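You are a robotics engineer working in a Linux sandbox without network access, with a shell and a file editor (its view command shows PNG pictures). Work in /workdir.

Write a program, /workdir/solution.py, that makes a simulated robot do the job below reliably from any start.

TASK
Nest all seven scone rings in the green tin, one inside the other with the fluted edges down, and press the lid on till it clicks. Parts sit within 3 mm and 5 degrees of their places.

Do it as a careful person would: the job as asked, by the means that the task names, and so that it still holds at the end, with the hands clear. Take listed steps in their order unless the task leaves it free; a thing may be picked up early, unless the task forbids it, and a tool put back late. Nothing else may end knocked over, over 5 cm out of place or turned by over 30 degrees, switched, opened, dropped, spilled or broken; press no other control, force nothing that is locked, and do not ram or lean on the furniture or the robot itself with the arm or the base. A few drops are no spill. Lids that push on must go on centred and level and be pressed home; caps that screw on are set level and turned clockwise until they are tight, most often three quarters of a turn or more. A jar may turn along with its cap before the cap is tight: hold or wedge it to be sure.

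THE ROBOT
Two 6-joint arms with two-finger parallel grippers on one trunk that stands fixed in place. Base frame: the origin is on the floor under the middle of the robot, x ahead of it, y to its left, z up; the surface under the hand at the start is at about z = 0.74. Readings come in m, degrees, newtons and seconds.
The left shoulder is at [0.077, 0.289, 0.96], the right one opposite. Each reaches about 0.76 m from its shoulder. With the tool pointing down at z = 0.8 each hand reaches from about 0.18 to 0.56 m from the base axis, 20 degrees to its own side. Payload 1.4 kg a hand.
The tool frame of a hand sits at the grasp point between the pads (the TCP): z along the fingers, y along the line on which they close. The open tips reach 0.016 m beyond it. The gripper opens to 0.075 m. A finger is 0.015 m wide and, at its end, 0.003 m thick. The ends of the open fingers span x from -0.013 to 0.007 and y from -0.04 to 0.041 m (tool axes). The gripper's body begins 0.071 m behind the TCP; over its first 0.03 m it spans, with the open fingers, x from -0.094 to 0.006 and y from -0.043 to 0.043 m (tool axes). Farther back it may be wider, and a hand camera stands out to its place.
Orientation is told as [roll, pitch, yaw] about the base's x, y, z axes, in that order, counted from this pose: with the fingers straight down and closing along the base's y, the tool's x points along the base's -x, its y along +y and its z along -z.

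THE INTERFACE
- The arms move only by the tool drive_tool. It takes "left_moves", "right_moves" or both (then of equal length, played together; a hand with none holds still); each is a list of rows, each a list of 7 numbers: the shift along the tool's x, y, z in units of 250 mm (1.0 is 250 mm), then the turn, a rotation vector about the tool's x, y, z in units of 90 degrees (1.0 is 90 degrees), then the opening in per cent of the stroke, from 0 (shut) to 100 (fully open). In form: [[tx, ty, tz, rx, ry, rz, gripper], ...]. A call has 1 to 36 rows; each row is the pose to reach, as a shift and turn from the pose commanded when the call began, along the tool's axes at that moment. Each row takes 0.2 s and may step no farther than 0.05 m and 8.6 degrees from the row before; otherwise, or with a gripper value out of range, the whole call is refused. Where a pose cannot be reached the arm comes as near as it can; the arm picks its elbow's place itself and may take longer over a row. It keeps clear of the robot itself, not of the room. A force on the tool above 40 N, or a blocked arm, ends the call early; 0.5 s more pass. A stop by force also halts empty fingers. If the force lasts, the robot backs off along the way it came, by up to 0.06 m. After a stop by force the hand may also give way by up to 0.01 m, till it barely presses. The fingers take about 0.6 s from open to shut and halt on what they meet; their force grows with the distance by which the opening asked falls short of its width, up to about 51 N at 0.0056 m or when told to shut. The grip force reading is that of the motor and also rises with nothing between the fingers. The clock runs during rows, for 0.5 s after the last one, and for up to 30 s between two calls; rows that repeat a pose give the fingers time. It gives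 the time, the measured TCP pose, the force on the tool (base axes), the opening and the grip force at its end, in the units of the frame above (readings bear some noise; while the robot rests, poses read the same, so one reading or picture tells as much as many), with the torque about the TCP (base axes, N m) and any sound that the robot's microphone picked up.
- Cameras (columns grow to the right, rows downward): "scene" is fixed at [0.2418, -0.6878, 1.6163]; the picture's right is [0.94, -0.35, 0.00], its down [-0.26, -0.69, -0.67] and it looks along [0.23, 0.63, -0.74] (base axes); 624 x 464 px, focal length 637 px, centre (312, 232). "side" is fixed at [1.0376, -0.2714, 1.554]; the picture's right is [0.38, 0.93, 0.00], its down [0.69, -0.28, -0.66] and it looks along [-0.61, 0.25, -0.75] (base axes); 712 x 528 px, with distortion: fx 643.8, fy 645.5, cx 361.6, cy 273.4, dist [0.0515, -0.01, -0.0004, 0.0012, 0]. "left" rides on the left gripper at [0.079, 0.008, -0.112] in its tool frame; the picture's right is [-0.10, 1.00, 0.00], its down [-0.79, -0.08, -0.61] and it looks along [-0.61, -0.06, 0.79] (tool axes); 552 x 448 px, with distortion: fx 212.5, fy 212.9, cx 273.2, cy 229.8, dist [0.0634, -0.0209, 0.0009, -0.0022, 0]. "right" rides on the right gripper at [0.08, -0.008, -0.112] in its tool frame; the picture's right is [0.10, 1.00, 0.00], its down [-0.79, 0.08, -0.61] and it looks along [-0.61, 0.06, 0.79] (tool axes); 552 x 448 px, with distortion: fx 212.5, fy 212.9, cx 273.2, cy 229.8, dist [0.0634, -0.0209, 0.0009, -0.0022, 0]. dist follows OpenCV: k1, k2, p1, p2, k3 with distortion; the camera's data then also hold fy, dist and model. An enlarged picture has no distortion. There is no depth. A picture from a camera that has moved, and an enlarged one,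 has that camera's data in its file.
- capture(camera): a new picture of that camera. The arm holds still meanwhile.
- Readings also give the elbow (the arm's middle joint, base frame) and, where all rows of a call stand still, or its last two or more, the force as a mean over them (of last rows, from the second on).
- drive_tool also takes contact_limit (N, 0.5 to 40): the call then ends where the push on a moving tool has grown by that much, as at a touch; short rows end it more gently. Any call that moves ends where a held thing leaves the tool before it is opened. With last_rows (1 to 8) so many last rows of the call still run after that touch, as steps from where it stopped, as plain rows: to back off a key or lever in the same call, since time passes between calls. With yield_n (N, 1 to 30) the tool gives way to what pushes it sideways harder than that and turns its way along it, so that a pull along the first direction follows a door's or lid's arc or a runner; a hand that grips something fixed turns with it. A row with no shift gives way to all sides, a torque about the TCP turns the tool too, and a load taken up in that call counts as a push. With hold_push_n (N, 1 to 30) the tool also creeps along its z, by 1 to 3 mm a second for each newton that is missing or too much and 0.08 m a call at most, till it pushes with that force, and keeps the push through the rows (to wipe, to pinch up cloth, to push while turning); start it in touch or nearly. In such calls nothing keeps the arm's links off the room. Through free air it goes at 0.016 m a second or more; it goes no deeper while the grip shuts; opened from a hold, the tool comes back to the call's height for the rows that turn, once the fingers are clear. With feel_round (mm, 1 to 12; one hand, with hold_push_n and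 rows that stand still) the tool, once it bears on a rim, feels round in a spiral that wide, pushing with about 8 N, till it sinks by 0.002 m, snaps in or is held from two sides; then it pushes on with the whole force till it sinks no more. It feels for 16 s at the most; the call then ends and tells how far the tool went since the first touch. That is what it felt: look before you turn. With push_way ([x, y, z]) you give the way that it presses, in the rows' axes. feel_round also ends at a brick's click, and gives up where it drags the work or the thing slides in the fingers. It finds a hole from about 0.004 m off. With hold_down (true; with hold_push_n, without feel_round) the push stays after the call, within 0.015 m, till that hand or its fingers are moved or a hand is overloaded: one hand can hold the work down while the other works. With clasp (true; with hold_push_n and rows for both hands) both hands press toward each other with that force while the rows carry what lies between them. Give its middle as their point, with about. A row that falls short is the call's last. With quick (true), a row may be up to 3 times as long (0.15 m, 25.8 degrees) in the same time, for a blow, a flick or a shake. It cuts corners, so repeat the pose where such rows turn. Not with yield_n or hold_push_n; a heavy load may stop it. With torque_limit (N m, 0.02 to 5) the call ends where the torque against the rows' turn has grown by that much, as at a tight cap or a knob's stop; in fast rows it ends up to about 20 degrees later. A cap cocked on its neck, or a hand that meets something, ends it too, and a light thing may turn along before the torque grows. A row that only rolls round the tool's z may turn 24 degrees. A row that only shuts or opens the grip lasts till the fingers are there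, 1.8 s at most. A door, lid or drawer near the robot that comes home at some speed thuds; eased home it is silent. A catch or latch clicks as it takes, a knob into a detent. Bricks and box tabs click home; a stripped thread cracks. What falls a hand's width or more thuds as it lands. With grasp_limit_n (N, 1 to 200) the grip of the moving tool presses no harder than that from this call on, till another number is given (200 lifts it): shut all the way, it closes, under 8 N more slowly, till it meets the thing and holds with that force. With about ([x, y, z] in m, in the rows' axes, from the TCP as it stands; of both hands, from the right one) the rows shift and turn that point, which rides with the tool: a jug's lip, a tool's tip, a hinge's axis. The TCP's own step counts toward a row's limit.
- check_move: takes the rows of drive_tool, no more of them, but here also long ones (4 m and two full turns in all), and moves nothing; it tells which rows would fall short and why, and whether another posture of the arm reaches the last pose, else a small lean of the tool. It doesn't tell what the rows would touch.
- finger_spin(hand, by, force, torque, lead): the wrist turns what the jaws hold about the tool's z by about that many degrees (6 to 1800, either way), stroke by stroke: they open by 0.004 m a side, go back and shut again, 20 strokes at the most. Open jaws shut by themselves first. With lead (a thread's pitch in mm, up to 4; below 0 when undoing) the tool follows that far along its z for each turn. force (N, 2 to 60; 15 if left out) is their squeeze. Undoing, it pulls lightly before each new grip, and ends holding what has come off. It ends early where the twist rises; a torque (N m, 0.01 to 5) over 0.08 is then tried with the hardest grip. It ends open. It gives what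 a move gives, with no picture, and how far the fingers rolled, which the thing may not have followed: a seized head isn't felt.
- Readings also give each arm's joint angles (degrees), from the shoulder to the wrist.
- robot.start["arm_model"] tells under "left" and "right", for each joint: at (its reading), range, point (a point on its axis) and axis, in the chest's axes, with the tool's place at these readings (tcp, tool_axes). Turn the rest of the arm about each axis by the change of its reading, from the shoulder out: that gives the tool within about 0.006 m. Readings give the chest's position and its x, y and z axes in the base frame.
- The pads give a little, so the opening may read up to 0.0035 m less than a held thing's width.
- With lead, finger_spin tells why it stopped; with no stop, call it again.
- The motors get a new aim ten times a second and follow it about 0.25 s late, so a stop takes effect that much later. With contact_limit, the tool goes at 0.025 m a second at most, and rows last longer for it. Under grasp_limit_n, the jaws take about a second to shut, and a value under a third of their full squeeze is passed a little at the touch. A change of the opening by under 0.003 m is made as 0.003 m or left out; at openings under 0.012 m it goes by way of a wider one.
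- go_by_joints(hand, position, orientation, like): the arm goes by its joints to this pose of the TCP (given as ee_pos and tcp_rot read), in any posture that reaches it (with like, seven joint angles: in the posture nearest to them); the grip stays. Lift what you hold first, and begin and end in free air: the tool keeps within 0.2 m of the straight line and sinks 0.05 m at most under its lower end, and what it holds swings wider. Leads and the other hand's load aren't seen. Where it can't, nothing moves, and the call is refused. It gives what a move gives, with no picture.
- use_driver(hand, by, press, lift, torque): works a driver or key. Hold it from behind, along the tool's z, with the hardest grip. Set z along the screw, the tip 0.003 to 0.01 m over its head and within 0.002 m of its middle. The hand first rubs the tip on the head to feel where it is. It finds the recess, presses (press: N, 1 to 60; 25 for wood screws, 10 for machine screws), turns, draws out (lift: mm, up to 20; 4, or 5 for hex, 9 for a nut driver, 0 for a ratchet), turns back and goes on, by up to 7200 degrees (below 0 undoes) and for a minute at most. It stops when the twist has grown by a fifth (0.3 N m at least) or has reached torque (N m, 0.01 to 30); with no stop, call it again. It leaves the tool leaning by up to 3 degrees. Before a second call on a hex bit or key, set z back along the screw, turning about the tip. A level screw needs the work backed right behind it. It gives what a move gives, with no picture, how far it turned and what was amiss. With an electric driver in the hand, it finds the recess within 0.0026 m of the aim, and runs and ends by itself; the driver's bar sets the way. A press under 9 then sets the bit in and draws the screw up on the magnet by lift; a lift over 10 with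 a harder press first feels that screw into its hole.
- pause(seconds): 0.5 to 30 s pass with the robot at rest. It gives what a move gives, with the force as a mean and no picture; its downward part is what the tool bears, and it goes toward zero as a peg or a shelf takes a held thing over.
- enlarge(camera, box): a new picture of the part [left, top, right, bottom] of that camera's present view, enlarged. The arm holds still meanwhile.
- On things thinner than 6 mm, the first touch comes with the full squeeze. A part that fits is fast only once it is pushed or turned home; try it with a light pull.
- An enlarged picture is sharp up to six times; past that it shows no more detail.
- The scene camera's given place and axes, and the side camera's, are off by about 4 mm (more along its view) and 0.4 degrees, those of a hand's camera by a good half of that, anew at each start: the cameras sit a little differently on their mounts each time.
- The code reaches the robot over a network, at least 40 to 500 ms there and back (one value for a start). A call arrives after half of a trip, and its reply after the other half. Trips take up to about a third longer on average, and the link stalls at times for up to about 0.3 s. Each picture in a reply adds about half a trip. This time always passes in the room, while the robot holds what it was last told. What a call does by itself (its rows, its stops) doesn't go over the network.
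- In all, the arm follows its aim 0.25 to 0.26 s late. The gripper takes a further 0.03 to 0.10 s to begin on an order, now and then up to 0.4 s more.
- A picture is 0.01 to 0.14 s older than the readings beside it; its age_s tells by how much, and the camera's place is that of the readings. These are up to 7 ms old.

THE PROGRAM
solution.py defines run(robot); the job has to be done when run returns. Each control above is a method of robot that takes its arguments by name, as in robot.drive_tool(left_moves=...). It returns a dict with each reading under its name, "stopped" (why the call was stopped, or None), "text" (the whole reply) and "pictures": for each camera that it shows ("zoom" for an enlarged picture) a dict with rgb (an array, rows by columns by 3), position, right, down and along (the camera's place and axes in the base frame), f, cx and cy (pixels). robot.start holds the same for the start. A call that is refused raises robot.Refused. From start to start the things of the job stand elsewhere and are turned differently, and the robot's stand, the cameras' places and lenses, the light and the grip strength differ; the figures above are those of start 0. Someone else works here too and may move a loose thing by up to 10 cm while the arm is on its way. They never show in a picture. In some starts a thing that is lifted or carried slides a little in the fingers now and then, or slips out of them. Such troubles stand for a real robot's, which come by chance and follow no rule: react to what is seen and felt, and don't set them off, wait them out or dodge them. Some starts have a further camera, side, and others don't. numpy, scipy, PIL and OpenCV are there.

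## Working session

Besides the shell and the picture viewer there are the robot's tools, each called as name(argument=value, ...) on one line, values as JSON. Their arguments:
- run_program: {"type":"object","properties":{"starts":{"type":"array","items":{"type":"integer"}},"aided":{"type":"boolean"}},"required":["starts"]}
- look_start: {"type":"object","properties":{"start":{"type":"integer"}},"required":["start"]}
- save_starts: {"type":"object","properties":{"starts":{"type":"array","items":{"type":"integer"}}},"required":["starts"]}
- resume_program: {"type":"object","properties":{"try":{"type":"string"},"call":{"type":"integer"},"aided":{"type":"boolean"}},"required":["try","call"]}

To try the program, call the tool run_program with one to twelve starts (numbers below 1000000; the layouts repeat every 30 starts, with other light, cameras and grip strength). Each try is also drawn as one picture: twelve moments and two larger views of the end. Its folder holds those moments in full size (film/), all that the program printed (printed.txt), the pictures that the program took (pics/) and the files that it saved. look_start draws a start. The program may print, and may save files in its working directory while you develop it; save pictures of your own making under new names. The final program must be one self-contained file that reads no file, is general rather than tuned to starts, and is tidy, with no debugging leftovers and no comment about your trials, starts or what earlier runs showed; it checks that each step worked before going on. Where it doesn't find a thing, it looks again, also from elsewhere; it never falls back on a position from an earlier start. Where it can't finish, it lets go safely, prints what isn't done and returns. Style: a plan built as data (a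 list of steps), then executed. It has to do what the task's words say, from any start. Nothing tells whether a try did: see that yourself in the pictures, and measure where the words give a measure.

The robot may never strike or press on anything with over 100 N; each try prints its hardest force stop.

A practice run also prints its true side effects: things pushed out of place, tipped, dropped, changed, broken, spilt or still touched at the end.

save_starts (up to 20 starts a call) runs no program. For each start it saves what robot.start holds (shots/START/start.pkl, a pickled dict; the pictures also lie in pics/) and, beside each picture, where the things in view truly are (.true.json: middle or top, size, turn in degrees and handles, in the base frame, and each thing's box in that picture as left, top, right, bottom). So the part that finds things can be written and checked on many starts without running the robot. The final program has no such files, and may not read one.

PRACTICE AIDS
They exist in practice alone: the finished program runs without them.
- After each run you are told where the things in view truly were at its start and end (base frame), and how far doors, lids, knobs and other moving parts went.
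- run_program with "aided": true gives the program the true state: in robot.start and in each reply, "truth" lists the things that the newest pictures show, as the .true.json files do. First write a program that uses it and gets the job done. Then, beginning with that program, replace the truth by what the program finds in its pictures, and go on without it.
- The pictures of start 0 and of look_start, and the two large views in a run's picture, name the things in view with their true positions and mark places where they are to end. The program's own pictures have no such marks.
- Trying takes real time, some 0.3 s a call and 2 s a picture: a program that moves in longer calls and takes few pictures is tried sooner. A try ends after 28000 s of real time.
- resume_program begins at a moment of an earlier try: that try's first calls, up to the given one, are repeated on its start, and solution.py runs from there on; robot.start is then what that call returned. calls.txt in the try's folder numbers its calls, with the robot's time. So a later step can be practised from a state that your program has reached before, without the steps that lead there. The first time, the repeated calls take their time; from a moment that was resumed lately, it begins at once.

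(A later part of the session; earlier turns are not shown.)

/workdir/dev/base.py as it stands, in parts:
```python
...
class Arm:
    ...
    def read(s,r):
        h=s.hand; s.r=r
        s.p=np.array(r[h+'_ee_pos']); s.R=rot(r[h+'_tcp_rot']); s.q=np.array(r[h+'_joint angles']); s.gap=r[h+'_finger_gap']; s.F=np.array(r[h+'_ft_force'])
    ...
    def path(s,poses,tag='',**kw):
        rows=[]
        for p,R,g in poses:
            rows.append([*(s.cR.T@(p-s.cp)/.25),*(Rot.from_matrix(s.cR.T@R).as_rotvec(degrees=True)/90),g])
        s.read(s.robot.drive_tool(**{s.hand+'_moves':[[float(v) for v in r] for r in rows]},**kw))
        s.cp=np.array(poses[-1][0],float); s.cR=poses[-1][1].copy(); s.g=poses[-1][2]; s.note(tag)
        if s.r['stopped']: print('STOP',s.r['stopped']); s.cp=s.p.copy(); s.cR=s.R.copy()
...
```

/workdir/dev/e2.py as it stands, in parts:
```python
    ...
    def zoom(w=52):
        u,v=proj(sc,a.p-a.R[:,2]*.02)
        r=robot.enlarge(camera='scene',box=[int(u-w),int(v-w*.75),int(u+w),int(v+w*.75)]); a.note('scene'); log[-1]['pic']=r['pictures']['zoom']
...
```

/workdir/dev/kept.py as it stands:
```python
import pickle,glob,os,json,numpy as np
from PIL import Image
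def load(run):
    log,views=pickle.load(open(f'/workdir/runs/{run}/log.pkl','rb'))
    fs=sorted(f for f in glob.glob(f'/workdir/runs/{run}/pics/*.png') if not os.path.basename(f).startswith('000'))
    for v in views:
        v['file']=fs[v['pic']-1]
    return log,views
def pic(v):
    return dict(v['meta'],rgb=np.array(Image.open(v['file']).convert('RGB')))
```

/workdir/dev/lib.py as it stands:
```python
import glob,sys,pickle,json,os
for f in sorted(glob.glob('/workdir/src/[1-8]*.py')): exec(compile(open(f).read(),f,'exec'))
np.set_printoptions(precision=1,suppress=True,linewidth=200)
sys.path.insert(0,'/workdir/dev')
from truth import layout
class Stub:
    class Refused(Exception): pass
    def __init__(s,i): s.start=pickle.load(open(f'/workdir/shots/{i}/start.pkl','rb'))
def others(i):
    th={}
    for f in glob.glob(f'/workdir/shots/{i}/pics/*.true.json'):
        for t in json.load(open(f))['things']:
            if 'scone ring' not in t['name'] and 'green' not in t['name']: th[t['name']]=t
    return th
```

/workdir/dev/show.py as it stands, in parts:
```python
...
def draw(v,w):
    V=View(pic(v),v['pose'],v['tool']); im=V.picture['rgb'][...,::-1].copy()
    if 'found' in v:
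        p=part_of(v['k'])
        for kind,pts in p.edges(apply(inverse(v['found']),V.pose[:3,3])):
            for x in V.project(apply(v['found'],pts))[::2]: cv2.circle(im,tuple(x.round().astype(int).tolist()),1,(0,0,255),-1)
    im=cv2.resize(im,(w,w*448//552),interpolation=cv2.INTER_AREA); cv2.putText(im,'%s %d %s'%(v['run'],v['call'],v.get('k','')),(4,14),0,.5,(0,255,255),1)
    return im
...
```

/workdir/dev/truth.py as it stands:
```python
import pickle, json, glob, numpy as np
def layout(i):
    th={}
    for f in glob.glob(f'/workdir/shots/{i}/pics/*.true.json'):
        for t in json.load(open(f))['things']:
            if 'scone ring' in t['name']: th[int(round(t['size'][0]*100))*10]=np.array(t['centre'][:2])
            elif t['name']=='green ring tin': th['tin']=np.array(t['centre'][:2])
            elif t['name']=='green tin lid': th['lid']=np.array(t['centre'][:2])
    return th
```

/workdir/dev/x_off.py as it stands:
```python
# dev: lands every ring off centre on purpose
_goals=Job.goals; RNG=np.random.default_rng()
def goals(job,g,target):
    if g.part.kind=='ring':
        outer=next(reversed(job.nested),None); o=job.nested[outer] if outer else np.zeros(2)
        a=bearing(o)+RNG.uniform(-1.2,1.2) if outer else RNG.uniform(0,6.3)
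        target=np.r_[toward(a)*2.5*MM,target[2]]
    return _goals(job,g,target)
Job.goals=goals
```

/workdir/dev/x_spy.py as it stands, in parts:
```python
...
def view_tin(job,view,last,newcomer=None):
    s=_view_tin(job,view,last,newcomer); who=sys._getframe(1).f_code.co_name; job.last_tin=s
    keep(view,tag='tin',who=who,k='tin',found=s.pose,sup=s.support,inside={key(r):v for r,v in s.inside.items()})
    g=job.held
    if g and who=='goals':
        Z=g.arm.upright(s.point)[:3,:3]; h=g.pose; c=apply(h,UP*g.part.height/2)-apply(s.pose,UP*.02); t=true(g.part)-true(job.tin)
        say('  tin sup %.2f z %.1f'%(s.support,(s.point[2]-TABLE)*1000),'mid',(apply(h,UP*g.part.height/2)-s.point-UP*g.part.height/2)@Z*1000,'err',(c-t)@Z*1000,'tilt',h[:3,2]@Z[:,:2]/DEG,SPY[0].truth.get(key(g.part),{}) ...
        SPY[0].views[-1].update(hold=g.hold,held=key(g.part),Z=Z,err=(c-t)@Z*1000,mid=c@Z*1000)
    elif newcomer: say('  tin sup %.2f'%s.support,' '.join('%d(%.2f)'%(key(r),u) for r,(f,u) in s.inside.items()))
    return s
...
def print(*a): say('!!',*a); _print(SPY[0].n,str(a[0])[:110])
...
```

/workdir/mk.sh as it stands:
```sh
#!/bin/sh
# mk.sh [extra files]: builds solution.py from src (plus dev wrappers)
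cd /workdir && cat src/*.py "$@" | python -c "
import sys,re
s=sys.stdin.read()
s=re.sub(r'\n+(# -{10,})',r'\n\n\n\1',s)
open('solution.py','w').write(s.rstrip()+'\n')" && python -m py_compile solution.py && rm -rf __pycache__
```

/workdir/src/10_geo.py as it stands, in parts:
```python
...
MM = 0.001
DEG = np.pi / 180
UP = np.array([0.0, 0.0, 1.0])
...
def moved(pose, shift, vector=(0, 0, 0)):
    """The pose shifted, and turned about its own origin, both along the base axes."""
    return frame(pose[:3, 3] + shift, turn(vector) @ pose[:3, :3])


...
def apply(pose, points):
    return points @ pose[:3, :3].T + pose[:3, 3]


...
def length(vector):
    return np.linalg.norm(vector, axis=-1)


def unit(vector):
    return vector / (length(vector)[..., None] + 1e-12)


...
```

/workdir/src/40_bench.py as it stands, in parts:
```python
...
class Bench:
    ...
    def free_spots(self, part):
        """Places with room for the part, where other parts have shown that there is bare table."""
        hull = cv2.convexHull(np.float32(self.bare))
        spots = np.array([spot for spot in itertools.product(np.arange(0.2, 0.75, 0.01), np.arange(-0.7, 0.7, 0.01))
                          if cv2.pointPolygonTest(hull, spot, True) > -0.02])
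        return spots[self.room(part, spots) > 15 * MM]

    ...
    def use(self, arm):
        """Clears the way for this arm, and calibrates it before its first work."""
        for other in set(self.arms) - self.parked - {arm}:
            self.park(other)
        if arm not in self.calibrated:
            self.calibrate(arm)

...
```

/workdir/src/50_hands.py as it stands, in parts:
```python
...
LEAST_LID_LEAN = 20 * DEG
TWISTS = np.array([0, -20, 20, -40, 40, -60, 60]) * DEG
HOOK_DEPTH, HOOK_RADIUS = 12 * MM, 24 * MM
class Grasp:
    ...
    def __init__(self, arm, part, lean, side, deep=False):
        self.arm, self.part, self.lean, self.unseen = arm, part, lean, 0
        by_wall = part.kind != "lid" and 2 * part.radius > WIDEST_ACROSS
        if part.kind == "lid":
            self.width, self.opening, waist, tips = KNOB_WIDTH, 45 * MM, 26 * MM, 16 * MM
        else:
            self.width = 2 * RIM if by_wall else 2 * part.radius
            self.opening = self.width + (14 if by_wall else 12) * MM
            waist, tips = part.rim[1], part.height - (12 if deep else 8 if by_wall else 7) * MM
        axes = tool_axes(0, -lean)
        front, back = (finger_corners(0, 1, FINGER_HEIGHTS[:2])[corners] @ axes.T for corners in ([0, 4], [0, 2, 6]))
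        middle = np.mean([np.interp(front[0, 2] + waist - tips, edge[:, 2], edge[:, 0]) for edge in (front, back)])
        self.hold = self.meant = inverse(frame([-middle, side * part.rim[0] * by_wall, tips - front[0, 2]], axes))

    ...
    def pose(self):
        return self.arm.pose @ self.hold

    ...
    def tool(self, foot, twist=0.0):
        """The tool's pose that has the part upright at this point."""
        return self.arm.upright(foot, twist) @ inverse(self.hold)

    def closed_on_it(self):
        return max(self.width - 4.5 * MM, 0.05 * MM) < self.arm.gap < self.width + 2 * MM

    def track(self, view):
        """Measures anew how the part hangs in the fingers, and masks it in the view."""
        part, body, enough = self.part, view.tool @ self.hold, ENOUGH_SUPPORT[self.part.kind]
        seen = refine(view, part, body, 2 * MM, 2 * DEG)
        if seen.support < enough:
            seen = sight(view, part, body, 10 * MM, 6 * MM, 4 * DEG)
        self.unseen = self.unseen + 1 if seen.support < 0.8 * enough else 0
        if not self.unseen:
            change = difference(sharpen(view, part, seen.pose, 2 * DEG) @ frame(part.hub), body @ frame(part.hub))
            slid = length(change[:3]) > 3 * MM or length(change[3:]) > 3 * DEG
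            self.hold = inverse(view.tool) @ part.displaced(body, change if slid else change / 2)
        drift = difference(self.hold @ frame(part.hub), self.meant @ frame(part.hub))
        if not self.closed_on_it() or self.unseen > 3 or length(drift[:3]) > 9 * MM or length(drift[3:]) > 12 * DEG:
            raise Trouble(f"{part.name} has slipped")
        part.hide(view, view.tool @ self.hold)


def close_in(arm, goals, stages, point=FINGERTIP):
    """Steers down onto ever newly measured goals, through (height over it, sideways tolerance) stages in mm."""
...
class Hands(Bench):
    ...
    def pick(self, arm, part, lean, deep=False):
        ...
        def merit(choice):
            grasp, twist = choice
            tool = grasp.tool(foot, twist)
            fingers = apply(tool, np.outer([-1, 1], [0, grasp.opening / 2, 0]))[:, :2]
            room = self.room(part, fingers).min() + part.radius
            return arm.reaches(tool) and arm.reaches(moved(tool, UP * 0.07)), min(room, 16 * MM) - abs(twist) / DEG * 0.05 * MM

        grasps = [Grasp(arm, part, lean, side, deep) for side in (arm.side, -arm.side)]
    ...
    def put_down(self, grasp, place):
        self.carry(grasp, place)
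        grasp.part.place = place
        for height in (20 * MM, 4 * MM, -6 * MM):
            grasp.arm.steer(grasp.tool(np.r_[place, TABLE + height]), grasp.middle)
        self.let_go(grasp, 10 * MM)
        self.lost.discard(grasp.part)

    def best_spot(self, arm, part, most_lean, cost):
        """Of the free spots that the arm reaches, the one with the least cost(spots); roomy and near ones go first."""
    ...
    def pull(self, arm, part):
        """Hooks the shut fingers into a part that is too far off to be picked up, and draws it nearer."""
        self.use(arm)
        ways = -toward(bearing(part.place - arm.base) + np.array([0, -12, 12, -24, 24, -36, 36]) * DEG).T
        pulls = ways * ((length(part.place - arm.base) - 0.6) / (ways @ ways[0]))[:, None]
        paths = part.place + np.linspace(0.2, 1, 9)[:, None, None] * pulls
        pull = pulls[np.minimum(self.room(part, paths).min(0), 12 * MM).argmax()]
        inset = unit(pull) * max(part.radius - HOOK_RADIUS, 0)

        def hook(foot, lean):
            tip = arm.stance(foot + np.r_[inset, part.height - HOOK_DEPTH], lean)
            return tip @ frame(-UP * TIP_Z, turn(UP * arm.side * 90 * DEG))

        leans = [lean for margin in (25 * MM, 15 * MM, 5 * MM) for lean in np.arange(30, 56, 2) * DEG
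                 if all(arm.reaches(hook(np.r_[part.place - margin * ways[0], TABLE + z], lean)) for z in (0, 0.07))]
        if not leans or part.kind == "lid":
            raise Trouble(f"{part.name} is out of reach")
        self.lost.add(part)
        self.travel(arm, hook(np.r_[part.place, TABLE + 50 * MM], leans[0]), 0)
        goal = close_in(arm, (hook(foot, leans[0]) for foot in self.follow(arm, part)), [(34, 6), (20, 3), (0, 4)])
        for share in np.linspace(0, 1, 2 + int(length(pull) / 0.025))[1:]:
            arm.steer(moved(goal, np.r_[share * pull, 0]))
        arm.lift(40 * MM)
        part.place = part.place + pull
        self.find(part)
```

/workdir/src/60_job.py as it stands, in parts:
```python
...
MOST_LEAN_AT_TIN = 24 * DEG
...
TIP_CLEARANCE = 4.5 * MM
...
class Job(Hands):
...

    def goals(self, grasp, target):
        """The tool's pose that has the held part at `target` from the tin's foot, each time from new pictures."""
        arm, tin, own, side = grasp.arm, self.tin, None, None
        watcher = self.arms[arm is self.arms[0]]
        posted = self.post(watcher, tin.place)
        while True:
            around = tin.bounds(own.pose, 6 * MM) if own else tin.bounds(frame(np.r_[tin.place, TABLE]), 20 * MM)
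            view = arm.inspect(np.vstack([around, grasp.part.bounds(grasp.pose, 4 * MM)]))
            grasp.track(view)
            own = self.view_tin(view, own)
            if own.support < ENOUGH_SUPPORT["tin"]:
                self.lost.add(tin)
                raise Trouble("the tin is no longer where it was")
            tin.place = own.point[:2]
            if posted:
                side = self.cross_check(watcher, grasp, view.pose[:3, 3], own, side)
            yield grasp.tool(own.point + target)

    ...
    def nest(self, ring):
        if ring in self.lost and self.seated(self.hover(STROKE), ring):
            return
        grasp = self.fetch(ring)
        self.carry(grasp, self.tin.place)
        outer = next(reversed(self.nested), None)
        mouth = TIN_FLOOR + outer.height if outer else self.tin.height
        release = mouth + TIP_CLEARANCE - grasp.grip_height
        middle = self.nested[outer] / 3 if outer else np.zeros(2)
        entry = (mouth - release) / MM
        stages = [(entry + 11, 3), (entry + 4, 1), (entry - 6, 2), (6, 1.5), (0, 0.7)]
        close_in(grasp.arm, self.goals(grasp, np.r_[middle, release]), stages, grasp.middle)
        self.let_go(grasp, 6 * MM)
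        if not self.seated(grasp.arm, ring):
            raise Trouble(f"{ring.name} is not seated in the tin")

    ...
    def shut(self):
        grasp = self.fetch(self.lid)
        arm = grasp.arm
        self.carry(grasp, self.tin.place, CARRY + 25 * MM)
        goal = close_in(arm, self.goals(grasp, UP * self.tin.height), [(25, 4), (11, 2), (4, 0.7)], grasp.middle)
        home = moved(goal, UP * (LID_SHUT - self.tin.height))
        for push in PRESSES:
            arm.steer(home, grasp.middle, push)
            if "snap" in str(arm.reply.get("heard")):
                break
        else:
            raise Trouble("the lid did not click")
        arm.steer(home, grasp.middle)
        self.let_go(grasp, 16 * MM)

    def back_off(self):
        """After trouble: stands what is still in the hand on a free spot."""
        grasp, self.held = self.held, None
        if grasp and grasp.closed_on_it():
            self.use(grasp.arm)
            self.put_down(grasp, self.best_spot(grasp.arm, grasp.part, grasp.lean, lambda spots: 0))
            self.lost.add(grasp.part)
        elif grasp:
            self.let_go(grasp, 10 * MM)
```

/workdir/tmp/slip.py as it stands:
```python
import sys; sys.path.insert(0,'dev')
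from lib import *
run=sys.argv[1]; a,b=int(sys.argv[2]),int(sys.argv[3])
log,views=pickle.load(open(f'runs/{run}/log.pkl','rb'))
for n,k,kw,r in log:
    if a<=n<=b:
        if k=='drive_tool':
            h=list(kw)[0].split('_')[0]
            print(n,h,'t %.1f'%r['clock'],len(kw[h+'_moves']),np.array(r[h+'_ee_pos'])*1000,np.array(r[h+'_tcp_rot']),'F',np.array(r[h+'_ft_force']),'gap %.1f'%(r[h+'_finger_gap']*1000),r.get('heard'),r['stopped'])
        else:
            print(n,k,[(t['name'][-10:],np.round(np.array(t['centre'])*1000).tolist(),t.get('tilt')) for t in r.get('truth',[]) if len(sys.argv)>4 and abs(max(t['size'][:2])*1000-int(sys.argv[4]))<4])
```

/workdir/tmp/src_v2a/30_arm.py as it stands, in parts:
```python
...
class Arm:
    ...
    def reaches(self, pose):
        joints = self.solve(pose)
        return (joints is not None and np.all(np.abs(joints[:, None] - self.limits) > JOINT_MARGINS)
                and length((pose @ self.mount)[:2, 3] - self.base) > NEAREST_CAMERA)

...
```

```bash
cd /workdir && for a in "68 84 101" ; do set -- $a; echo "== $1"; awk -v a=$2 -v b=$3 '$1>=a&&$1<=b' runs/025_start$1/trace.txt | grep -v learn | cut -c1-150; python tmp/slip.py 025_start$1 $2 $3 | grep -v enlarge; done;  awk '$1>=775&&$1<=804' runs/025_start88/trace.txt | grep "tin sup" | cut -c1-150; python - <<'E'
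import pickle,numpy as np
np.set_printoptions(precision=1,suppress=True,linewidth=200)
for s in pickle.load(open('runs/025_start68/steers.pkl','rb')):
    if 84<s['call']<118: print(s['call'],'q',np.degrees(s['q']),'dq',np.degrees(s['dq']),'e',np.degrees(s['e']),'want',s['want'],'miss',s['miss'])
log,_=pickle.load(open('runs/025_start80/log.pkl','rb'))
print([r['text'] for n,k,kw,r in log if n==123])
E
python dev/show.py tmp/a.png 2 500 025_start68:95,101
```

```text
== 68
 88 put down tin [510. 300.]
 91   sight glance tin sup 0.59 d [-7.8 -1.8  2.3] z 2.3 tilt [1.2 0.3] vs true [2.2 2.2]
 93   sight follow 90 sup 0.66 d [13.2  2.3  6. ] z 6.0 tilt [ 0.1 -0.5] vs true [17.8  8.4]
 95   sight follow 90 sup 0.66 d [2.6 1.4 0.5] z 6.4 tilt [-0.2 -0.5] vs true [20.6  9.5]
 97   sight follow 90 sup 0.67 d [ 1.6 -0.8 -0.4] z 6.3 tilt [-0.2 -0.4] vs true [21.9  8.7]
 99   sight follow 90 sup 0.71 d [ 0.6 -1.4  0.2] z 6.7 tilt [-0.1 -0.6] vs true [22.   7.3]
101   sight follow 90 sup 0.71 d [ 0.4 -0.6 -0.1] z 6.8 tilt [-0.  -0.6] vs true [21.9  6.7]
101 !! Could not nest the 90 mm ring: something is in the left hand's way.
84 left t 111.5 7 [495.  343.8 792.4] [  0.1 -14.8   1.8] F [-9.  -0.2 -0.5] gap 3.0 None None
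85 left t 113.0 4 [495.4 342.8 779.3] [  0.2 -14.8   1.7] F [-0.3  0.   1.5] gap 3.0 None None
86 left t 114.4 4 [495.4 343.2 779. ] [  0.2 -14.8   1.7] F [-1.2 -0.3  7.1] gap 3.0 None None
87 left t 115.7 2 [499.9 343.3 778.5] [  0.3 -15.9   1.7] F [-0.6  0.3  3.7] gap 13.0 None None
88 left t 117.7 7 [499.1 343.1 811.3] [  0.3 -15.8   1.7] F [ 0.   0.1 -1.4] gap 13.0 None None
89 left t 118.9 3 [497.4 342.9 836.6] [  0.2 -15.3   1.8] F [-0.4 -0.4 -1.5] gap 13.0 None None
90 left t 120.6 5 [432.8 295.4 924.7] [ 0.2 -8.5  0.8] F [ 0.2  0.6 -1.9] gap 74.5 None None
92 left t 125.5 18 [715.6 115.6 808.3] [  49.    -0.9 -104. ] F [-0.2  0.3  1.1] gap 0.0 None None
94 left t 127.9 7 [725.8 116.1 786.4] [  48.3   -0.8 -103.8] F [-9.5  2.9  0.9] gap 0.0 None None
96 left t 129.7 4 [728.8 117.3 773.8] [  48.3   -0.8 -103.7] F [-4.7  1.2  1.7] gap 0.0 None None
98 left t 131.7 5 [730.9 114.8 759.5] [  49.5   -1.  -103.8] F [-3.2  1.5  1.3] gap 0.0 None None
100 left t 133.3 3 [732.5 114.  759.3] [  50.1   -1.1 -103.8] F [-2.7  0.4  1.3] gap 0.0 None None
776   tin sup 0.54 z -0.6 mid [ 2.3 -0.7 31.3] err [-0.5  0.4  1.3] tilt [0.3 0. ] 1 F [-1.3  0.3  1. ]
777   sight view_tin tin sup 0.44 d [ 3.4 -3.4 -3.5] z -3.5 tilt [0.4 0.7] vs true [-1.4 -6.5]
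779   tin sup 0.54 z -0.3 mid [ 0.6 -0.6 24.7] err [-2.2  0.6  3.7] tilt [-1.5  0.1] 0 F [0.7 0.3 0.6]
780   sight view_tin tin sup 0.44 d [ 3.7 -3.5 -3.6] z -3.6 tilt [0.5 0.6] vs true [-1.3 -6.2]
782   tin sup 0.54 z -0.6 mid [ 1.1 -0.2 22.7] err [-1.7  1.   3.7] tilt [ 1.2 -0.8] 1 F [-0.8 -0.9  0.2]
783   sight view_tin tin sup 0.44 d [ 4.1 -2.8 -3.9] z -3.9 tilt [0.5 0.6] vs true [-1.1 -5.9]
785   tin sup 0.54 z -0.1 mid [-0.1 -0.9 16.3] err [-2.5  1.1  3.3] tilt [-0.6  0.2] 1 F [ 0.5  0.6 -0.9]
786   sight view_tin tin sup 0.44 d [ 3.6 -3.3 -3.8] z -3.8 tilt [0.5 0.7] vs true [-1.1 -6. ]
788   tin sup 0.54 z -0.4 mid [ 3.3 -0.6 16.1] err [-1.4  1.3  3.1] tilt [-0.1 -0.8] 1 F [-2.4 -0.4 -0.2]
789   sight view_tin tin sup 0.43 d [ 3.8 -3.1 -3.4] z -3.4 tilt [0.3 0.4] vs true [-1.2 -6. ]
791   tin sup 0.54 z -0.1 mid [ 3.3 -0.2 16.1] err [-1.3  1.7  3.1] tilt [ 0.1 -0.7] 1 F [ 0.7  1.1 -0.3]
792   sight view_tin tin sup 0.43 d [ 3.6 -4.8 -3.1] z -3.1 tilt [0.6 0.7] vs true [-1.6 -7.2]
794   tin sup 0.54 z -0.2 mid [ 0.2  0.6 17.6] err [-2.6  1.7  3.6] tilt [ 0.1 -0.3] 2 F [-0.7 -0.8 -1.5]
795   sight view_tin tin sup 0.44 d [ 3.7 -4.3 -3.5] z -3.5 tilt [0.4 0.7] vs true [-1.2 -6.6]
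797   tin sup 0.54 z -0.6 mid [ 1.6  0.1 18.1] err [-2.7  3.   4.1] tilt [ 0.4 -0.8] 2 F [ 2.2  0.5 -0.2]
798   sight view_tin tin sup 0.43 d [ 4.  -3.4 -3.4] z -3.4 tilt [0.2 0.4] vs true [-1.2 -6.2]
800   tin sup 0.54 z -0.4 mid [ 0.   0.  17.5] err [-3.3  2.5  4.5] tilt [ 0.2 -0.9] 3 F [ 2.1 -0.4  0.3]
801   sight view_tin tin sup 0.43 d [ 3.4 -5.1 -2.7] z -2.7 tilt [0.7 0.7] vs true [-1.8 -7.6]
803   tin sup 0.54 z -0.2 mid [-0.1 -0.7 17. ] err [-4.   3.1  5. ] tilt [-1.  -0.5] 4 F [ 0.1  0.  -0.4]
804   sight view_tin tin sup 0.42 d [ 3.3 -5.4 -2.6] z -2.6 tilt [0.7 0.7] vs true [-1.8 -7.8]
85 q [-5.5 43.5 90.9 30.8 89.2 -3.7] dq [ 0.2  1.5  0.7 -2.2  0.1  0.1] e [ 0.1  0.2  0.6 -1.  -0.3 -0.1] want [  1.6  -1.3 -13.4] miss [-1.1  0.3  0.3]
86 q [-5.6 43.5 91.  30.7 89.2 -3.7] dq [-0.1  0.   0.1 -0.1  0.   0. ] e [ 0.1  1.3  1.3 -2.7 -0.2  0. ] want [  1.1  -0.3 -10.3] miss [-1.1  0.7 10. ]
88 q [-5.5 40.1 88.9 35.3 89.2 -3.7] dq [ 0.  -3.5 -2.1  5.8  0.   0. ] e [-0.  -0.3 -0.7  0.6 -0.  -0. ] want [ 0.   0.  34.3] miss [-1.5 -0.1 -1.7]
94 q [ 20.1  75.2  47.1   9.5  94.1 -85.2] dq [-0.3  6.2 -8.1  2.5 -0.1 -0.1] e [-0.1  0.4 -0.2 -0.1 -0.1  0.1] want [ 11.4   3.2 -20.9] miss [-0.9  0.1 -0.9]
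96 q [ 19.9  78.   44.4   9.5  94.1 -85.2] dq [-0.2  2.8 -2.7  0.   0.   0. ] e [-0.1  0.   0.8 -1.1 -0.2  0.1] want [  2.7   1.8 -12.3] miss [ 0.2  0.2 -0.3]
98 q [ 20.   80.3  43.9   6.5  94.  -85.2] dq [ 0.1  2.3 -0.5 -3.  -0.1  0. ] e [-0.1  0.9 -0.5  0.4 -0.4 -0.1] want [  1.1  -0.7 -19.8] miss [ 2.  -1.2  6.1]
100 q [ 20.   80.6  43.7   5.7  94.1 -85.2] dq [ 0.   0.3 -0.2 -0.8  0.1  0. ] e [-0.   0.8 -0.2 -0.  -0.  -0. ] want [ 0.   0.  -5.7] miss [ 1.8 -0.3  5.7]
109 q [ 20.   75.5  46.3   9.9  94.  -85.2] dq [-0.8  5.5 -7.2  2.  -0.2  0. ] e [-0.3  0.6 -0.5  0.2 -0.2 -0.1] want [ 11.    9.5 -17.6] miss [-1.1 -1.9 -0.3]
111 q [ 19.8  77.7  44.8   8.8  94.  -85.3] dq [-0.2  2.2 -1.5 -1.1  0.  -0.1] e [-0.   0.6 -0.4  0.1  0.2  0.1] want [  2.6   1.7 -12.7] miss [0.6 1.3 2.5]
113 q [ 20.   80.8  42.6   7.4  94.1 -85.2] dq [ 0.2  3.1 -2.2 -1.4  0.1  0.1] e [ 0.1  0.5  0.3 -0.1 -0.  -0.1] want [ -0.1  -1.6 -22.7] miss [ 2.7 -1.3  5.5]
115 q [ 19.9  81.3  42.2   6.5  94.  -85.2] dq [-0.1  0.5 -0.4 -0.9 -0.1  0. ] e [ 0.   0.7 -0.1  0.1  0.   0. ] want [ 0.   0.  -5.7] miss [2.1 0.3 5.3]
["clock: 183.8\nleft_ee_pos: [0.26, 0.2998, 0.96]\nleft_tcp_rot: [1.1, -1.1, -2.8]\nleft_ft_force: [2.2, -0.1, 0.6]\nleft_mean force: [1.55, -0.47, 0.4]\nleft_wrist_torque: [0.03, -0.05, -0.02]\nleft_finger_gap: 0.075\nleft_grip_force: 0.1\nleft_joint angles: [1.3, -7.0, 0.0, 115.5, 70.3, 91.1, -1.5]\nleft_elbow: [0.0479, 0.2998, 1.2222]\nright_ee_pos: [0.4792, -0.2177, 0.7822]\nright_tcp_rot: [1.5, -12.8, 16.2]\nright_ft_force: [-0.4, 0.2, 1.3]\nright_mean force: [-0.73, -0.06, 0.76]\nright_wrist_torque: [-0.02, 0.02, -0.02]\nright_finger_gap: 0.0\nright_grip_force: 52.4\nright_joint angles: [10.6, 42.9, 0.0, 91.1, 33.4, 87.3, -5.5]\nright_elbow: [0.2559, -0.2629, 1.1531]\nright joints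 allow a turn about the tool's z of: [120.0, -110.0]\nchest position: [0.0001, 0.0001, 0.9601]\nchest axes: [[1.0, 0.0, 0.0], [0.0, 1.0, 0.0], [0.0, 0.0, 1.0]]"]
```

View /workdir/tmp/a.png

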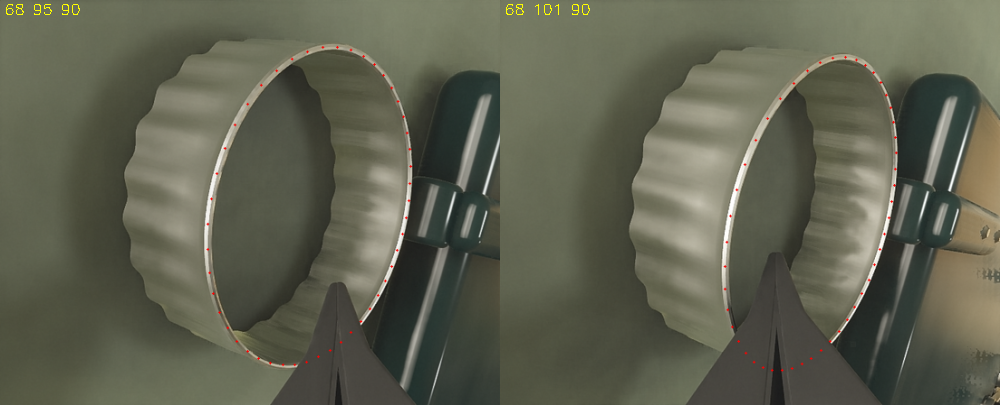

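```bash
cd /workdir && awk '$1>=755&&$1<=783' runs/025_start88/trace.txt | grep -v "follow\|view_tin" | cut -c1-150; python - <<'E'
exec(open('dev/lib.py').read())
from kept import *
exec(open('dev/show.py').read().split("if __name__")[0].split("from kept import *")[1])
log,views=load('025_start88'); ims=[]
for c,tag in ((773,'track'),(776,'track'),(779,'track'),(777,'tin'),(780,'tin'),(797,'track')):
    v=[v for v in views if v['call']<=c and v['tag']==tag][-1]; v['run']='88'; ims.append(draw(v,500))
cv2.imwrite('tmp/a.png',np.vstack([np.hstack(ims[:3]),np.hstack(ims[3:])]))
E
```

```text
755   sight track 30 sup 0.37 d [-5.5  3.9  5.4] z 62.2 tilt [ 1.5 -1.4] vs true [-13.4  -0.7]
755 picked 30 left lean 12 gap 28.9 grip_height 24.0 tilt [0.3 0.1]
757 post right True [207.8 122.2 928.2] tin [309.  399.8]
758   tin sup 0.50 z -0.2 mid [ 0.1  0.7 62.4] err [ 0.1  0.7 -0.6] tilt [-0.5  0.2] 1 F [ 0.4 -0.5 -2.5]
759     cross right tin 0.46 held 0.00 by [0. 0. 0.] err [ 0.1  0.7 -0.6]
761   sight track 30 sup 0.42 d [-0.7  0.7  0.5] z 46.4 tilt [-0.3 -0.2] vs true [-5.2 -2.4]
761   tin sup 0.52 z -0.7 mid [ 1.8  0.7 47.3] err [-0.4  0.5  0.3] tilt [-0.3 -0.5] 0 F [-0.1 -0.2  1.2]
762     cross right tin 0.46 held 0.01 by [0. 0. 0.] err [-0.4  0.5  0.3]
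764   tin sup 0.52 z -0.5 mid [ 0.9 -0.6 40.2] err [-0.6  1.1  0.2] tilt [0.5 0.1] 1 F [0.2 0.3 1.6]
765     cross right tin 0.46 held 0.06 by [0. 0. 0.] err [-0.6  1.1  0.2]
767   tin sup 0.53 z -0.3 mid [ 0.8 -0.6 39.8] err [-1.   0.2  0.8] tilt [0.8 0.1] 0 F [ 0.4  1.1 -0.4]
768     cross right tin 0.46 held 0.04 by [0. 0. 0.] err [-1.   0.2  0.8]
770   tin sup 0.53 z -0.5 mid [ 0.8 -0.6 40. ] err [-1.1  0.2  1. ] tilt [0.9 0. ] 0 F [-0.8 -0.9 -0.2]
771     cross right tin 0.46 held 0.06 by [0. 0. 0.] err [-1.1  0.2  1. ]
773   tin sup 0.53 z -0.3 mid [ 0.9 -0.7 39.9] err [-1.   0.1  0.9] tilt [1.  0.1] 0 F [-0.8 -0.1 -0.8]
774     cross right tin 0.46 held 0.06 by [0. 0. 0.] err [-1.   0.1  0.9]
776   tin sup 0.54 z -0.6 mid [ 2.3 -0.7 31.3] err [-0.5  0.4  1.3] tilt [0.3 0. ] 1 F [-1.3  0.3  1. ]
777     cross right tin 0.46 held 0.12 by [0. 0. 0.] err [-0.5  0.4  1.3]
779   TRACK 30 sup 0.56 unseen 0 change [ 1.2  0.3 -2.8] [ 0.1 -1.8 -0. ] drift [ 1.6  0.5 -4.6] [ 0.2 -1.1  0.3] gap 28.7
779   tin sup 0.54 z -0.3 mid [ 0.6 -0.6 24.7] err [-2.2  0.6  3.7] tilt [-1.5  0.1] 0 F [0.7 0.3 0.6]
780     cross right tin 0.46 held 0.15 by [0. 0. 0.] err [-2.2  0.6  3.7]
782   tin sup 0.54 z -0.6 mid [ 1.1 -0.2 22.7] err [-1.7  1.   3.7] tilt [ 1.2 -0.8] 1 F [-0.8 -0.9  0.2]
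783     cross right tin 0.46 held 0.20 by [0. 0. 0.] err [-1.7  1.   3.7]
```

View /workdir/tmp/a.png

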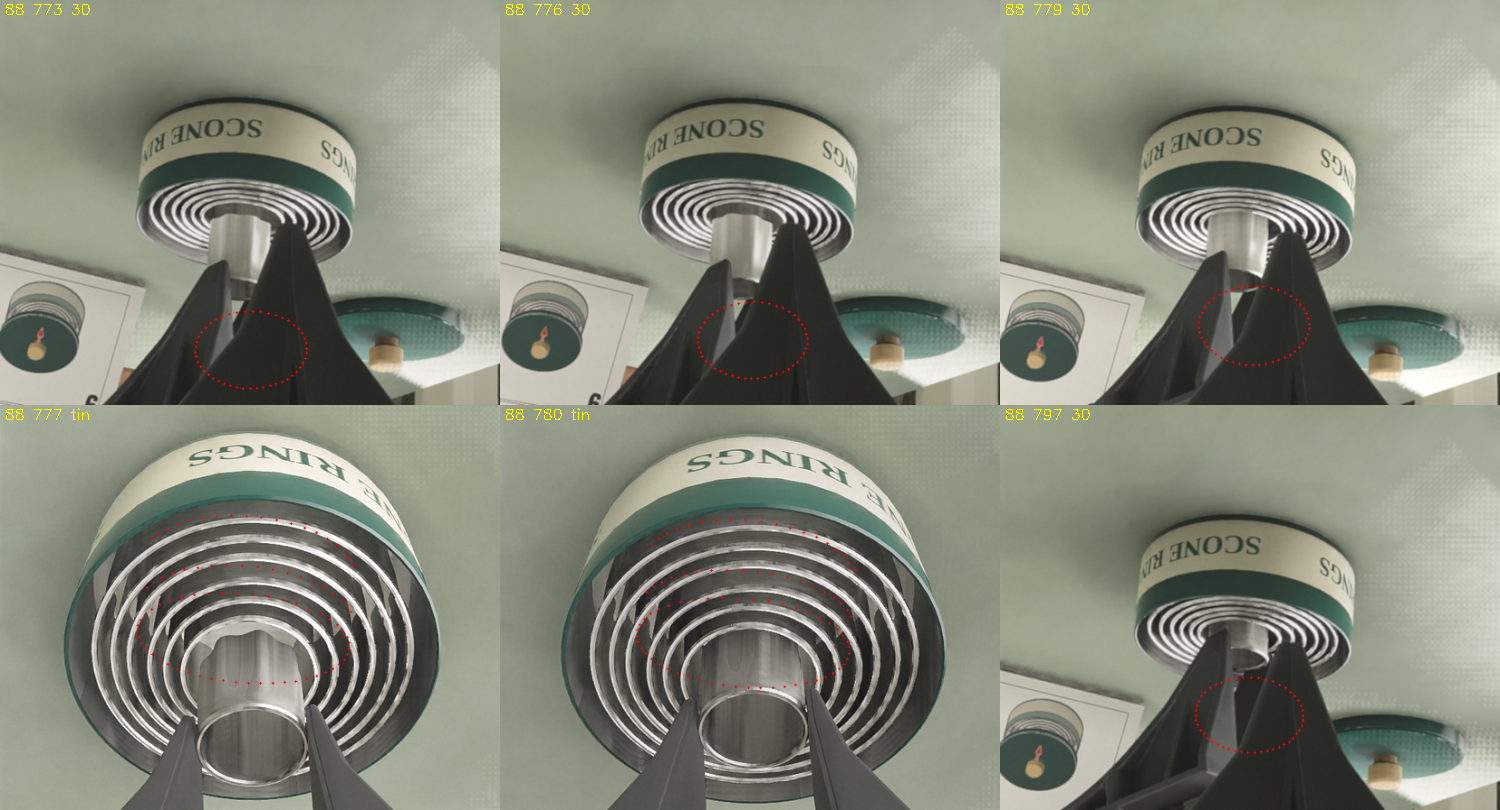

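```bash
cd /workdir && ls runs/025_start88/pics | sed -n '1,12p;400,404p' | tr '\n' ' '; ls runs/025_start88/pics/*.png | wc -l; grep -h "TRACK" runs/02[345]*/trace.txt | wc -l; for r in runs/02[345]*; do grep "TRACK" $r/trace.txt | sed "s/^/${r:5:3}_${r: -2} /; s/  */ /g; s/TRACK //" | cut -c1-140; done | head -70
```

```text
000_left.json 000_left.png 000_right.json 000_right.png 000_scene.json 000_scene.png 000_side.json 000_side.png 004_zoom.json 004_zoom.png 005_zoom.json 005_zoom.png 410_zoom.png 412_zoom.json 412_zoom.png 414_zoom.json 414_zoom.png 498
27
024_64 179 80 sup 0.39 unseen 0 change [-1.7 -1.9 2.8] [ 0.7 -2.4 -0.1] drift [-1.4 -1.9 2.4] [ 0.6 -2.2 -0.1] gap 1.4
024_64 182 80 sup 0.56 unseen 0 change [ 1.8 2.5 -3.3] [ 0.5 1.5 -0.1] drift [ 0.4 0.6 -0.9] [ 1.1 -0.7 -0.2] gap 1.4
024_69 158 80 sup 0.26 unseen 1 change [0. 0. 0.] [0. 0. 0.] drift [-0.4 -0.1 0.4] [-0.3 -0. -0.4] gap 1.2
024_69 170 80 sup 0.51 unseen 0 change [-1.4 -2. 2.9] [ 0.7 -1.1 -0.2] drift [-1.1 -1.4 1.1] [ 2.5 -0. -1. ] gap 1.2
024_69 191 80 sup 0.59 unseen 0 change [-1.1 -1.8 2.4] [ 0.5 -1.3 -0.2] drift [-0.7 -1. 0.2] [ 2.4 -0.1 -1. ] gap 0.9
024_69 446 40 sup 0.36 unseen 0 change [ 3.7 0.4 -7. ] [-0.2 -0.3 0. ] drift [ 2.1 0.4 -7.3] [ 0.4 -0.2 -0.1] gap 38.4
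024_69 449 40 sup 0.48 unseen 0 change [-2.6 -0.2 5.9] [ 0.5 1.5 -0.1] drift [-0.6 0.1 -1.4] [ 0.9 1.3 -0.2] gap 38.4
024_69 452 40 sup 0.44 unseen 0 change [ 1.2 0.9 -2.9] [-3.4 -1.6 0.8] drift [ 0.6 1. -4.3] [-2.5 -0.3 0.5] gap 38.4
024_69 455 40 sup 0.52 unseen 0 change [-1.2 -0.9 2.8] [ 3.1 1.6 -0.7] drift [-0.5 0.2 -1.5] [ 0.6 1.3 -0.1] gap 38.4
024_69 473 40 sup 0.59 unseen 0 change [ 1.6 0.4 -2.6] [-0.3 0.3 0.1] drift [ 0.2 0.7 -3.3] [-0.2 0.9 0. ] gap 38.4
024_69 498 30 sup 0.28 unseen 1 change [0. 0. 0.] [0. 0. 0.] drift [-1. 0.1 0.1] [ 0.3 -0. 0.1] gap 27.9
024_69 507 30 sup 0.55 unseen 0 change [ 2.1 0.2 -3.6] [-2.4 0.2 0.6] drift [ 1.6 0.4 -2.8] [-2.1 -1.6 0.7] gap 27.9
025_72 328 60 sup 0.30 unseen 1 change [0. 0. 0.] [0. 0. 0.] drift [-0.6 -0. -0.5] [0.1 0.1 0.1] gap 58.2
025_72 409 50 sup 0.24 unseen 1 change [0. 0. 0.] [0. 0. 0.] drift [-0.6 -0. -0.7] [0. 0.2 0. ] gap 48.4
025_72 412 50 sup 0.31 unseen 2 change [0. 0. 0.] [0. 0. 0.] drift [-0.6 -0. -0.7] [0. 0.2 0. ] gap 48.4
025_79 237 80 sup 0.42 unseen 0 change [-1.7 -0.8 -3.7] [-1.1 -1.1 0.3] drift [ 0.2 -0.9 -2.6] [-1.3 -1.1 0. ] gap 1.2
025_79 409 60 sup 0.64 unseen 0 change [ 1.5 0.1 -2.6] [-1.1 0.3 0.2] drift [ 1.8 0.2 -4.6] [-2. -1.3 0.5] gap 58.3
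025_79 518 40 sup 0.38 unseen 0 change [ 2.3 -0.1 -3.7] [-0. -0.7 0. ] drift [ 1.1 -0.1 -4.5] [ 0.1 -0.4 0.4] gap 38.6
025_88 779 30 sup 0.56 unseen 0 change [ 1.2 0.3 -2.8] [ 0.1 -1.8 -0. ] drift [ 1.6 0.5 -4.6] [ 0.2 -1.1 0.3] gap 28.7
025_93 505 30 sup 0.67 unseen 0 change [ 0. 0.2 -0.9] [-1.8 -2.5 0.4] drift [ 0.3 0.4 -1.8] [-1.8 -2.1 0.4] gap 28.7
025_96 84 90 sup 0.43 unseen 0 change [-1. 0.9 -4.2] [ 1.2 -1. -1. ] drift [-0.5 0.9 -3.2] [ 1.2 -1. -1.1] gap 1.5
025_96 125 90 sup 0.61 unseen 0 change [-1.2 0.5 -4. ] [ 6. 5.8 -0.9] drift [-1.6 1.4 -5.2] [ 9.4 5.8 -1.7] gap 1.2
025_96 128 90 sup 0.62 unseen 0 change [ 2. -0.3 4.7] [-7.3 1.1 1.6] drift [ 0.4 1. -0.4] [ 2. 6.9 -0.6] gap 0.9
025_96 291 70 sup 0.65 unseen 0 change [ 1.5 0.9 -2.5] [-0.1 0.5 0. ] drift [ 2. 1.5 -2.1] [0.2 1.3 0. ] gap 0.9
025_96 373 60 sup 0.60 unseen 0 change [ 1.5 0.2 -2.7] [-0.1 0.6 0. ] drift [ 1.4 0.4 -1.9] [-0.3 0.6 -0.1] gap 58.8
025_96 507 40 sup 0.59 unseen 0 change [ 1.8 0.2 -2.8] [-0.2 0.4 0. ] drift [ 1.8 0.5 -3.4] [-1.3 -0.3 0.1] gap 37.8
025_96 513 40 sup 0.61 unseen 0 change [ 1.8 0.3 -2.6] [-0.2 0.5 0. ] drift [ 1.8 0.5 -3.4] [-1.1 -0.1 0.1] gap 37.8grep: runs/023_start60/trace.txt: No such file or directory
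grep: runs/023_start67/trace.txt: No such file or directory
grep: runs/023_start70/trace.txt: No such file or directory
grep: runs/023_start73/trace.txt: No such file or directory
grep: runs/023_start74/trace.txt: No such file or directory
grep: runs/023_start77/trace.txt: No such file or directory
```

```bash
cd /workdir && python - <<'E'
def sub(f,a,b,n=1):
    s=open(f).read(); assert s.count(a)>=1,(f,a); open(f,'w').write(s.replace(a,b,n))
H='src/50_hands.py'; J='src/60_job.py'
sub(H,'self.arm, self.part, self.lean, self.unseen = arm, part, lean, 0','self.arm, self.part, self.lean = arm, part, lean\n        self.unseen, self.depth_doubt = 0, 2 * MM')
sub(H,'''        return max(self.width - 4.5 * MM, 0.05 * MM) < self.arm.gap < self.width + 2 * MM
''','''        """Whether the opening fits the part. A ring's wall is so thin that only a picture tells it from nothing."""
        return self.width - 4.5 * MM < self.arm.gap < self.width + 2 * MM and "held thing left" not in str(self.arm.reply["stopped"])
''')
sub(H,'''        """Measures anew how the part hangs in the fingers, and masks it in the view."""''','''        """Measures anew how the part hangs in the fingers, and masks it in the view.

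        Its distance from the camera is hard to see, so that may soon change only along with a shift in the picture.
        """''')
sub(H,'''            slid = length(change[:3]) > 3 * MM or length(change[3:]) > 3 * DEG
''','''            ray = unit(apply(body, part.hub) - view.pose[:3, 3])
            depth, shift = change[:3] @ ray, length(np.cross(change[:3], ray))
            allowed, self.depth_doubt = self.depth_doubt + 1.5 * shift, self.depth_doubt / 2
            change[:3] += ray * (np.clip(depth, -allowed, allowed) - depth)
            slid = shift > 1.5 * MM or length(change[3:]) > 4 * DEG
''')
sub(H,'TWISTS = np.array([0, -20, 20, -40, 40, -60, 60]) * DEG','TWISTS = np.arange(-80, 100, 20) * DEG\nPLINTH_FRONT = 0.17')
sub(H,'''            return arm.reaches(tool) and arm.reaches(moved(tool, UP * 0.07)), min(room, 16 * MM) - abs(twist) / DEG * 0.05 * MM
''','''            return (arm.reaches(tool) and arm.reaches(moved(tool, UP * 0.07)), min((tool @ arm.mount)[0, 3], PLINTH_FRONT),
                    min(room, 16 * MM) - abs(twist) / DEG * 0.05 * MM)
''')
sub(H,'''[(34, 6), (20, 3), (0, 4)])
        for share in np.linspace(0, 1, 2 + int(length(pull) / 0.025))[1:]:''','''[(34, 6), (20, 3)])
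        for share in np.linspace(0, 1, 2 + int(length(pull) / 0.025)):''')
sub('src/40_bench.py','np.arange(0.2, 0.75, 0.01)','np.arange(0.27, 0.75, 0.01)')
sub(J,'''    def goals(self, grasp, target):
        """The tool's pose that has the held part at `target` from the tin's foot, each time from new pictures."""''','''    def watch(self, grasp):
        """Where the tin's foot is, each time from new pictures, which also show how the part hangs in the fingers."""''')
sub(J,'yield grasp.tool(own.point + target)','yield own.point')
sub(J,'''        release = mouth + TIP_CLEARANCE - grasp.grip_height
        middle = self.nested[outer] / 3 if outer else np.zeros(2)
        entry = (mouth - release) / MM
        stages = [(entry + 11, 3), (entry + 4, 1), (entry - 6, 2), (6, 1.5), (0, 0.7)]
        close_in(grasp.arm, self.goals(grasp, np.r_[middle, release]), stages, grasp.middle)
''','''        middle = self.nested[outer] / 3 if outer else np.zeros(2)
        goals = (grasp.tool(foot + np.r_[middle, mouth + TIP_CLEARANCE - grasp.grip_height]) for foot in self.watch(grasp))
        entry = (grasp.grip_height - TIP_CLEARANCE) / MM
        close_in(grasp.arm, goals, [(entry + 11, 3), (entry + 4, 1), (entry - 6, 2), (6, 1.5), (0, 0.8)], grasp.middle)
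''')
sub(J,'''        goal = close_in(arm, self.goals(grasp, UP * self.tin.height), [(25, 4), (11, 2), (4, 0.7)], grasp.middle)
''','''        goals = (grasp.tool(foot + UP * self.tin.height) for foot in self.watch(grasp))
        goal = close_in(arm, goals, [(25, 4), (11, 2), (4, 0.7)], grasp.middle)
''')
sub(J,'''        """After trouble: stands what is still in the hand on a free spot."""
        grasp, self.held = self.held, None
        if grasp and grasp.closed_on_it():
            self.use(grasp.arm)
            self.put_down(grasp, self.best_spot(grasp.arm, grasp.part, grasp.lean, lambda spots: 0))
            self.lost.add(grasp.part)
''','''        """After trouble: stands what may still be in the hand on a free spot, away from where it was taken."""
        def too_near(spots):
            return 100 * (length(spots - grasp.part.place) < 2 * grasp.part.radius + 0.04)

        grasp, self.held = self.held, None
        if grasp and grasp.closed_on_it():
            self.use(grasp.arm)
            self.put_down(grasp, self.best_spot(grasp.arm, grasp.part, max(grasp.lean, MOST_LEAN_AT_TIN), too_near))
            self.lost.add(grasp.part)
''')
sub('dev/x_spy.py',"who=='goals'","who=='watch'")
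open('dev/kept.py','w').write('''import pickle,glob,os,json,numpy as np
from PIL import Image
def load(run):
    log,views=pickle.load(open(f'/workdir/runs/{run}/log.pkl','rb'))
    fs=sorted(glob.glob(f'/workdir/runs/{run}/pics/*_zoom.png'),key=lambda f:int(os.path.basename(f).split('_')[0]))
    calls=[n for n,k,kw,r in log if k=='enlarge']; names=dict(zip(calls,fs))
    for v in views:
        v['file']=names[max(c for c in calls if c<=v['call'])]
    return log,views
def pic(v):
    return dict(v['meta'],rgb=np.array(Image.open(v['file']).convert('RGB')))
''')
E
python - <<'E'
import pickle
log,_=pickle.load(open('/workdir/runs/025_start88/log.pkl','rb'))
print(sum(k=='enlarge' for n,k,kw,r in log),[(n,list(r['pictures']),r['stopped']) for n,k,kw,r in log if k!='enlarge' and (r['pictures'] or r['stopped'])])
E
ls runs/025_start88/pics/*zoom.png | wc -l; python tmp/slip.py 025_start88 396 403 70; python tmp/slip.py 025_start96 630 640 110
```

```text
494 [(398, [], 'stopped in row 8 (left hand): the held thing left the tool; the commanded pose is now the measured one')]
494
396 enlarge [('scone ring', [485.0, 363.0, 756.0], 0)]
397 left t 436.3 2 [478.3 398.8 782.3] [ -0.6 -14.    9.1] F [0.2 0.3 0.9] gap 1.6 None None
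398 left t 438.8 10 [478.3 399.4 828.6] [ -0.6 -13.7   9.2] F [ 0.4 -0.5  0.3] gap 0.0 None stopped in row 8 (left hand): the held thing left the tool; the commanded pose is now the measured one
399 left t 440.0 2 [478.3 399.2 828.7] [ -0.6 -13.7   9.2] F [-1.1 -0.3  0. ] gap 10.0 None None
400 left t 441.8 6 [478.1 399.1 856.9] [ -0.6 -13.8   9.2] F [ 0.4 -0.5 -1.5] gap 10.0 None None
401 left t 443.9 7 [314.9 407.3 839.6] [ -1.1 -13.8  23.6] F [-0.5 -0.7  2.1] gap 74.7 None None
402 enlarge [('scone ring', [478.0, 384.0, 756.0], 0)]
403 left t 446.2 6 [417.2 355.9 934.3] [ -1.1 -14.3   9.8] F [-3.1 -0.9 -0.3] gap 74.7 None None
630 left t 648.7 3 [286.6 643.4 784. ] [ -0.7 -23.4  56.2] F [0.3 1.5 0.8] gap 44.7 None None
631 enlarge [('en tin lid', [295.0, 627.0, 757.0], 0)]
632 left t 650.2 2 [286.2 643.7 783.7] [ -0.6 -23.2  56.2] F [-0.6  1.6  1.2] gap 22.2 None None
633 left t 652.3 10 [286.2 643.5 815.6] [ -0.7 -23.4  56.3] F [0.2 0.6 0.3] gap 0.0 None stopped in row 6 (left hand): the held thing left the tool; the commanded pose is now the measured one
634 left t 653.5 2 [286.2 643.5 815.8] [ -0.6 -23.4  56.3] F [-0.5  0.4 -0.9] gap 9.9 None None
635 left t 655.6 7 [286.1 643.1 853.8] [ -0.6 -23.4  56.3] F [ 0.2  0.9 -1.5] gap 9.9 None None
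636 left t 657.2 5 [252.1 590.3 933.4] [ -0.8 -15.   56.4] F [-0.3  1.9 -1.2] gap 74.7 None None
637 enlarge [('en tin lid', [292.0, 626.0, 757.0], 0)]
638 left t 659.2 5 [286.7 643.1 843.1] [ -0.9 -23.5  56. ] F [ 0.2 -0.4  1.3] gap 44.7 None None
639 enlarge [('en tin lid', [292.0, 626.0, 757.0], 0)]
640 left t 661.1 5 [283.6 641.8 822.8] [ -0.8 -23.1  56. ] F [-1.3 -3.3  0.2] gap 44.7 None None
```

```bash
cd /workdir && python - <<'E'
exec(open('dev/lib.py').read())
from kept import *
log,views=load('025_start88')
for v in views:
    if v['call'] in (110,111,112,776,777) and v['tag']=='inspect': print(v['call'],v['pic'],v['file'][-14:],json.load(open(v['file'][:-3]+'json')).get('f'),v['meta']['f'])
print([os.path.basename(f) for f in sorted(glob.glob('runs/025_start88/pics/*zoom.png'))][-3:], [n for n,k,kw,r in log if k=='enlarge'][-3:])
E
./mk.sh dev/x_spy.py
```

```text
776 400 s/827_zoom.png 606.0 606.0
777 401 s/828_zoom.png 1070.5 1070.5
['996_zoom.png', '997_zoom.png', '999_zoom.png'] [943, 945, 946]
```

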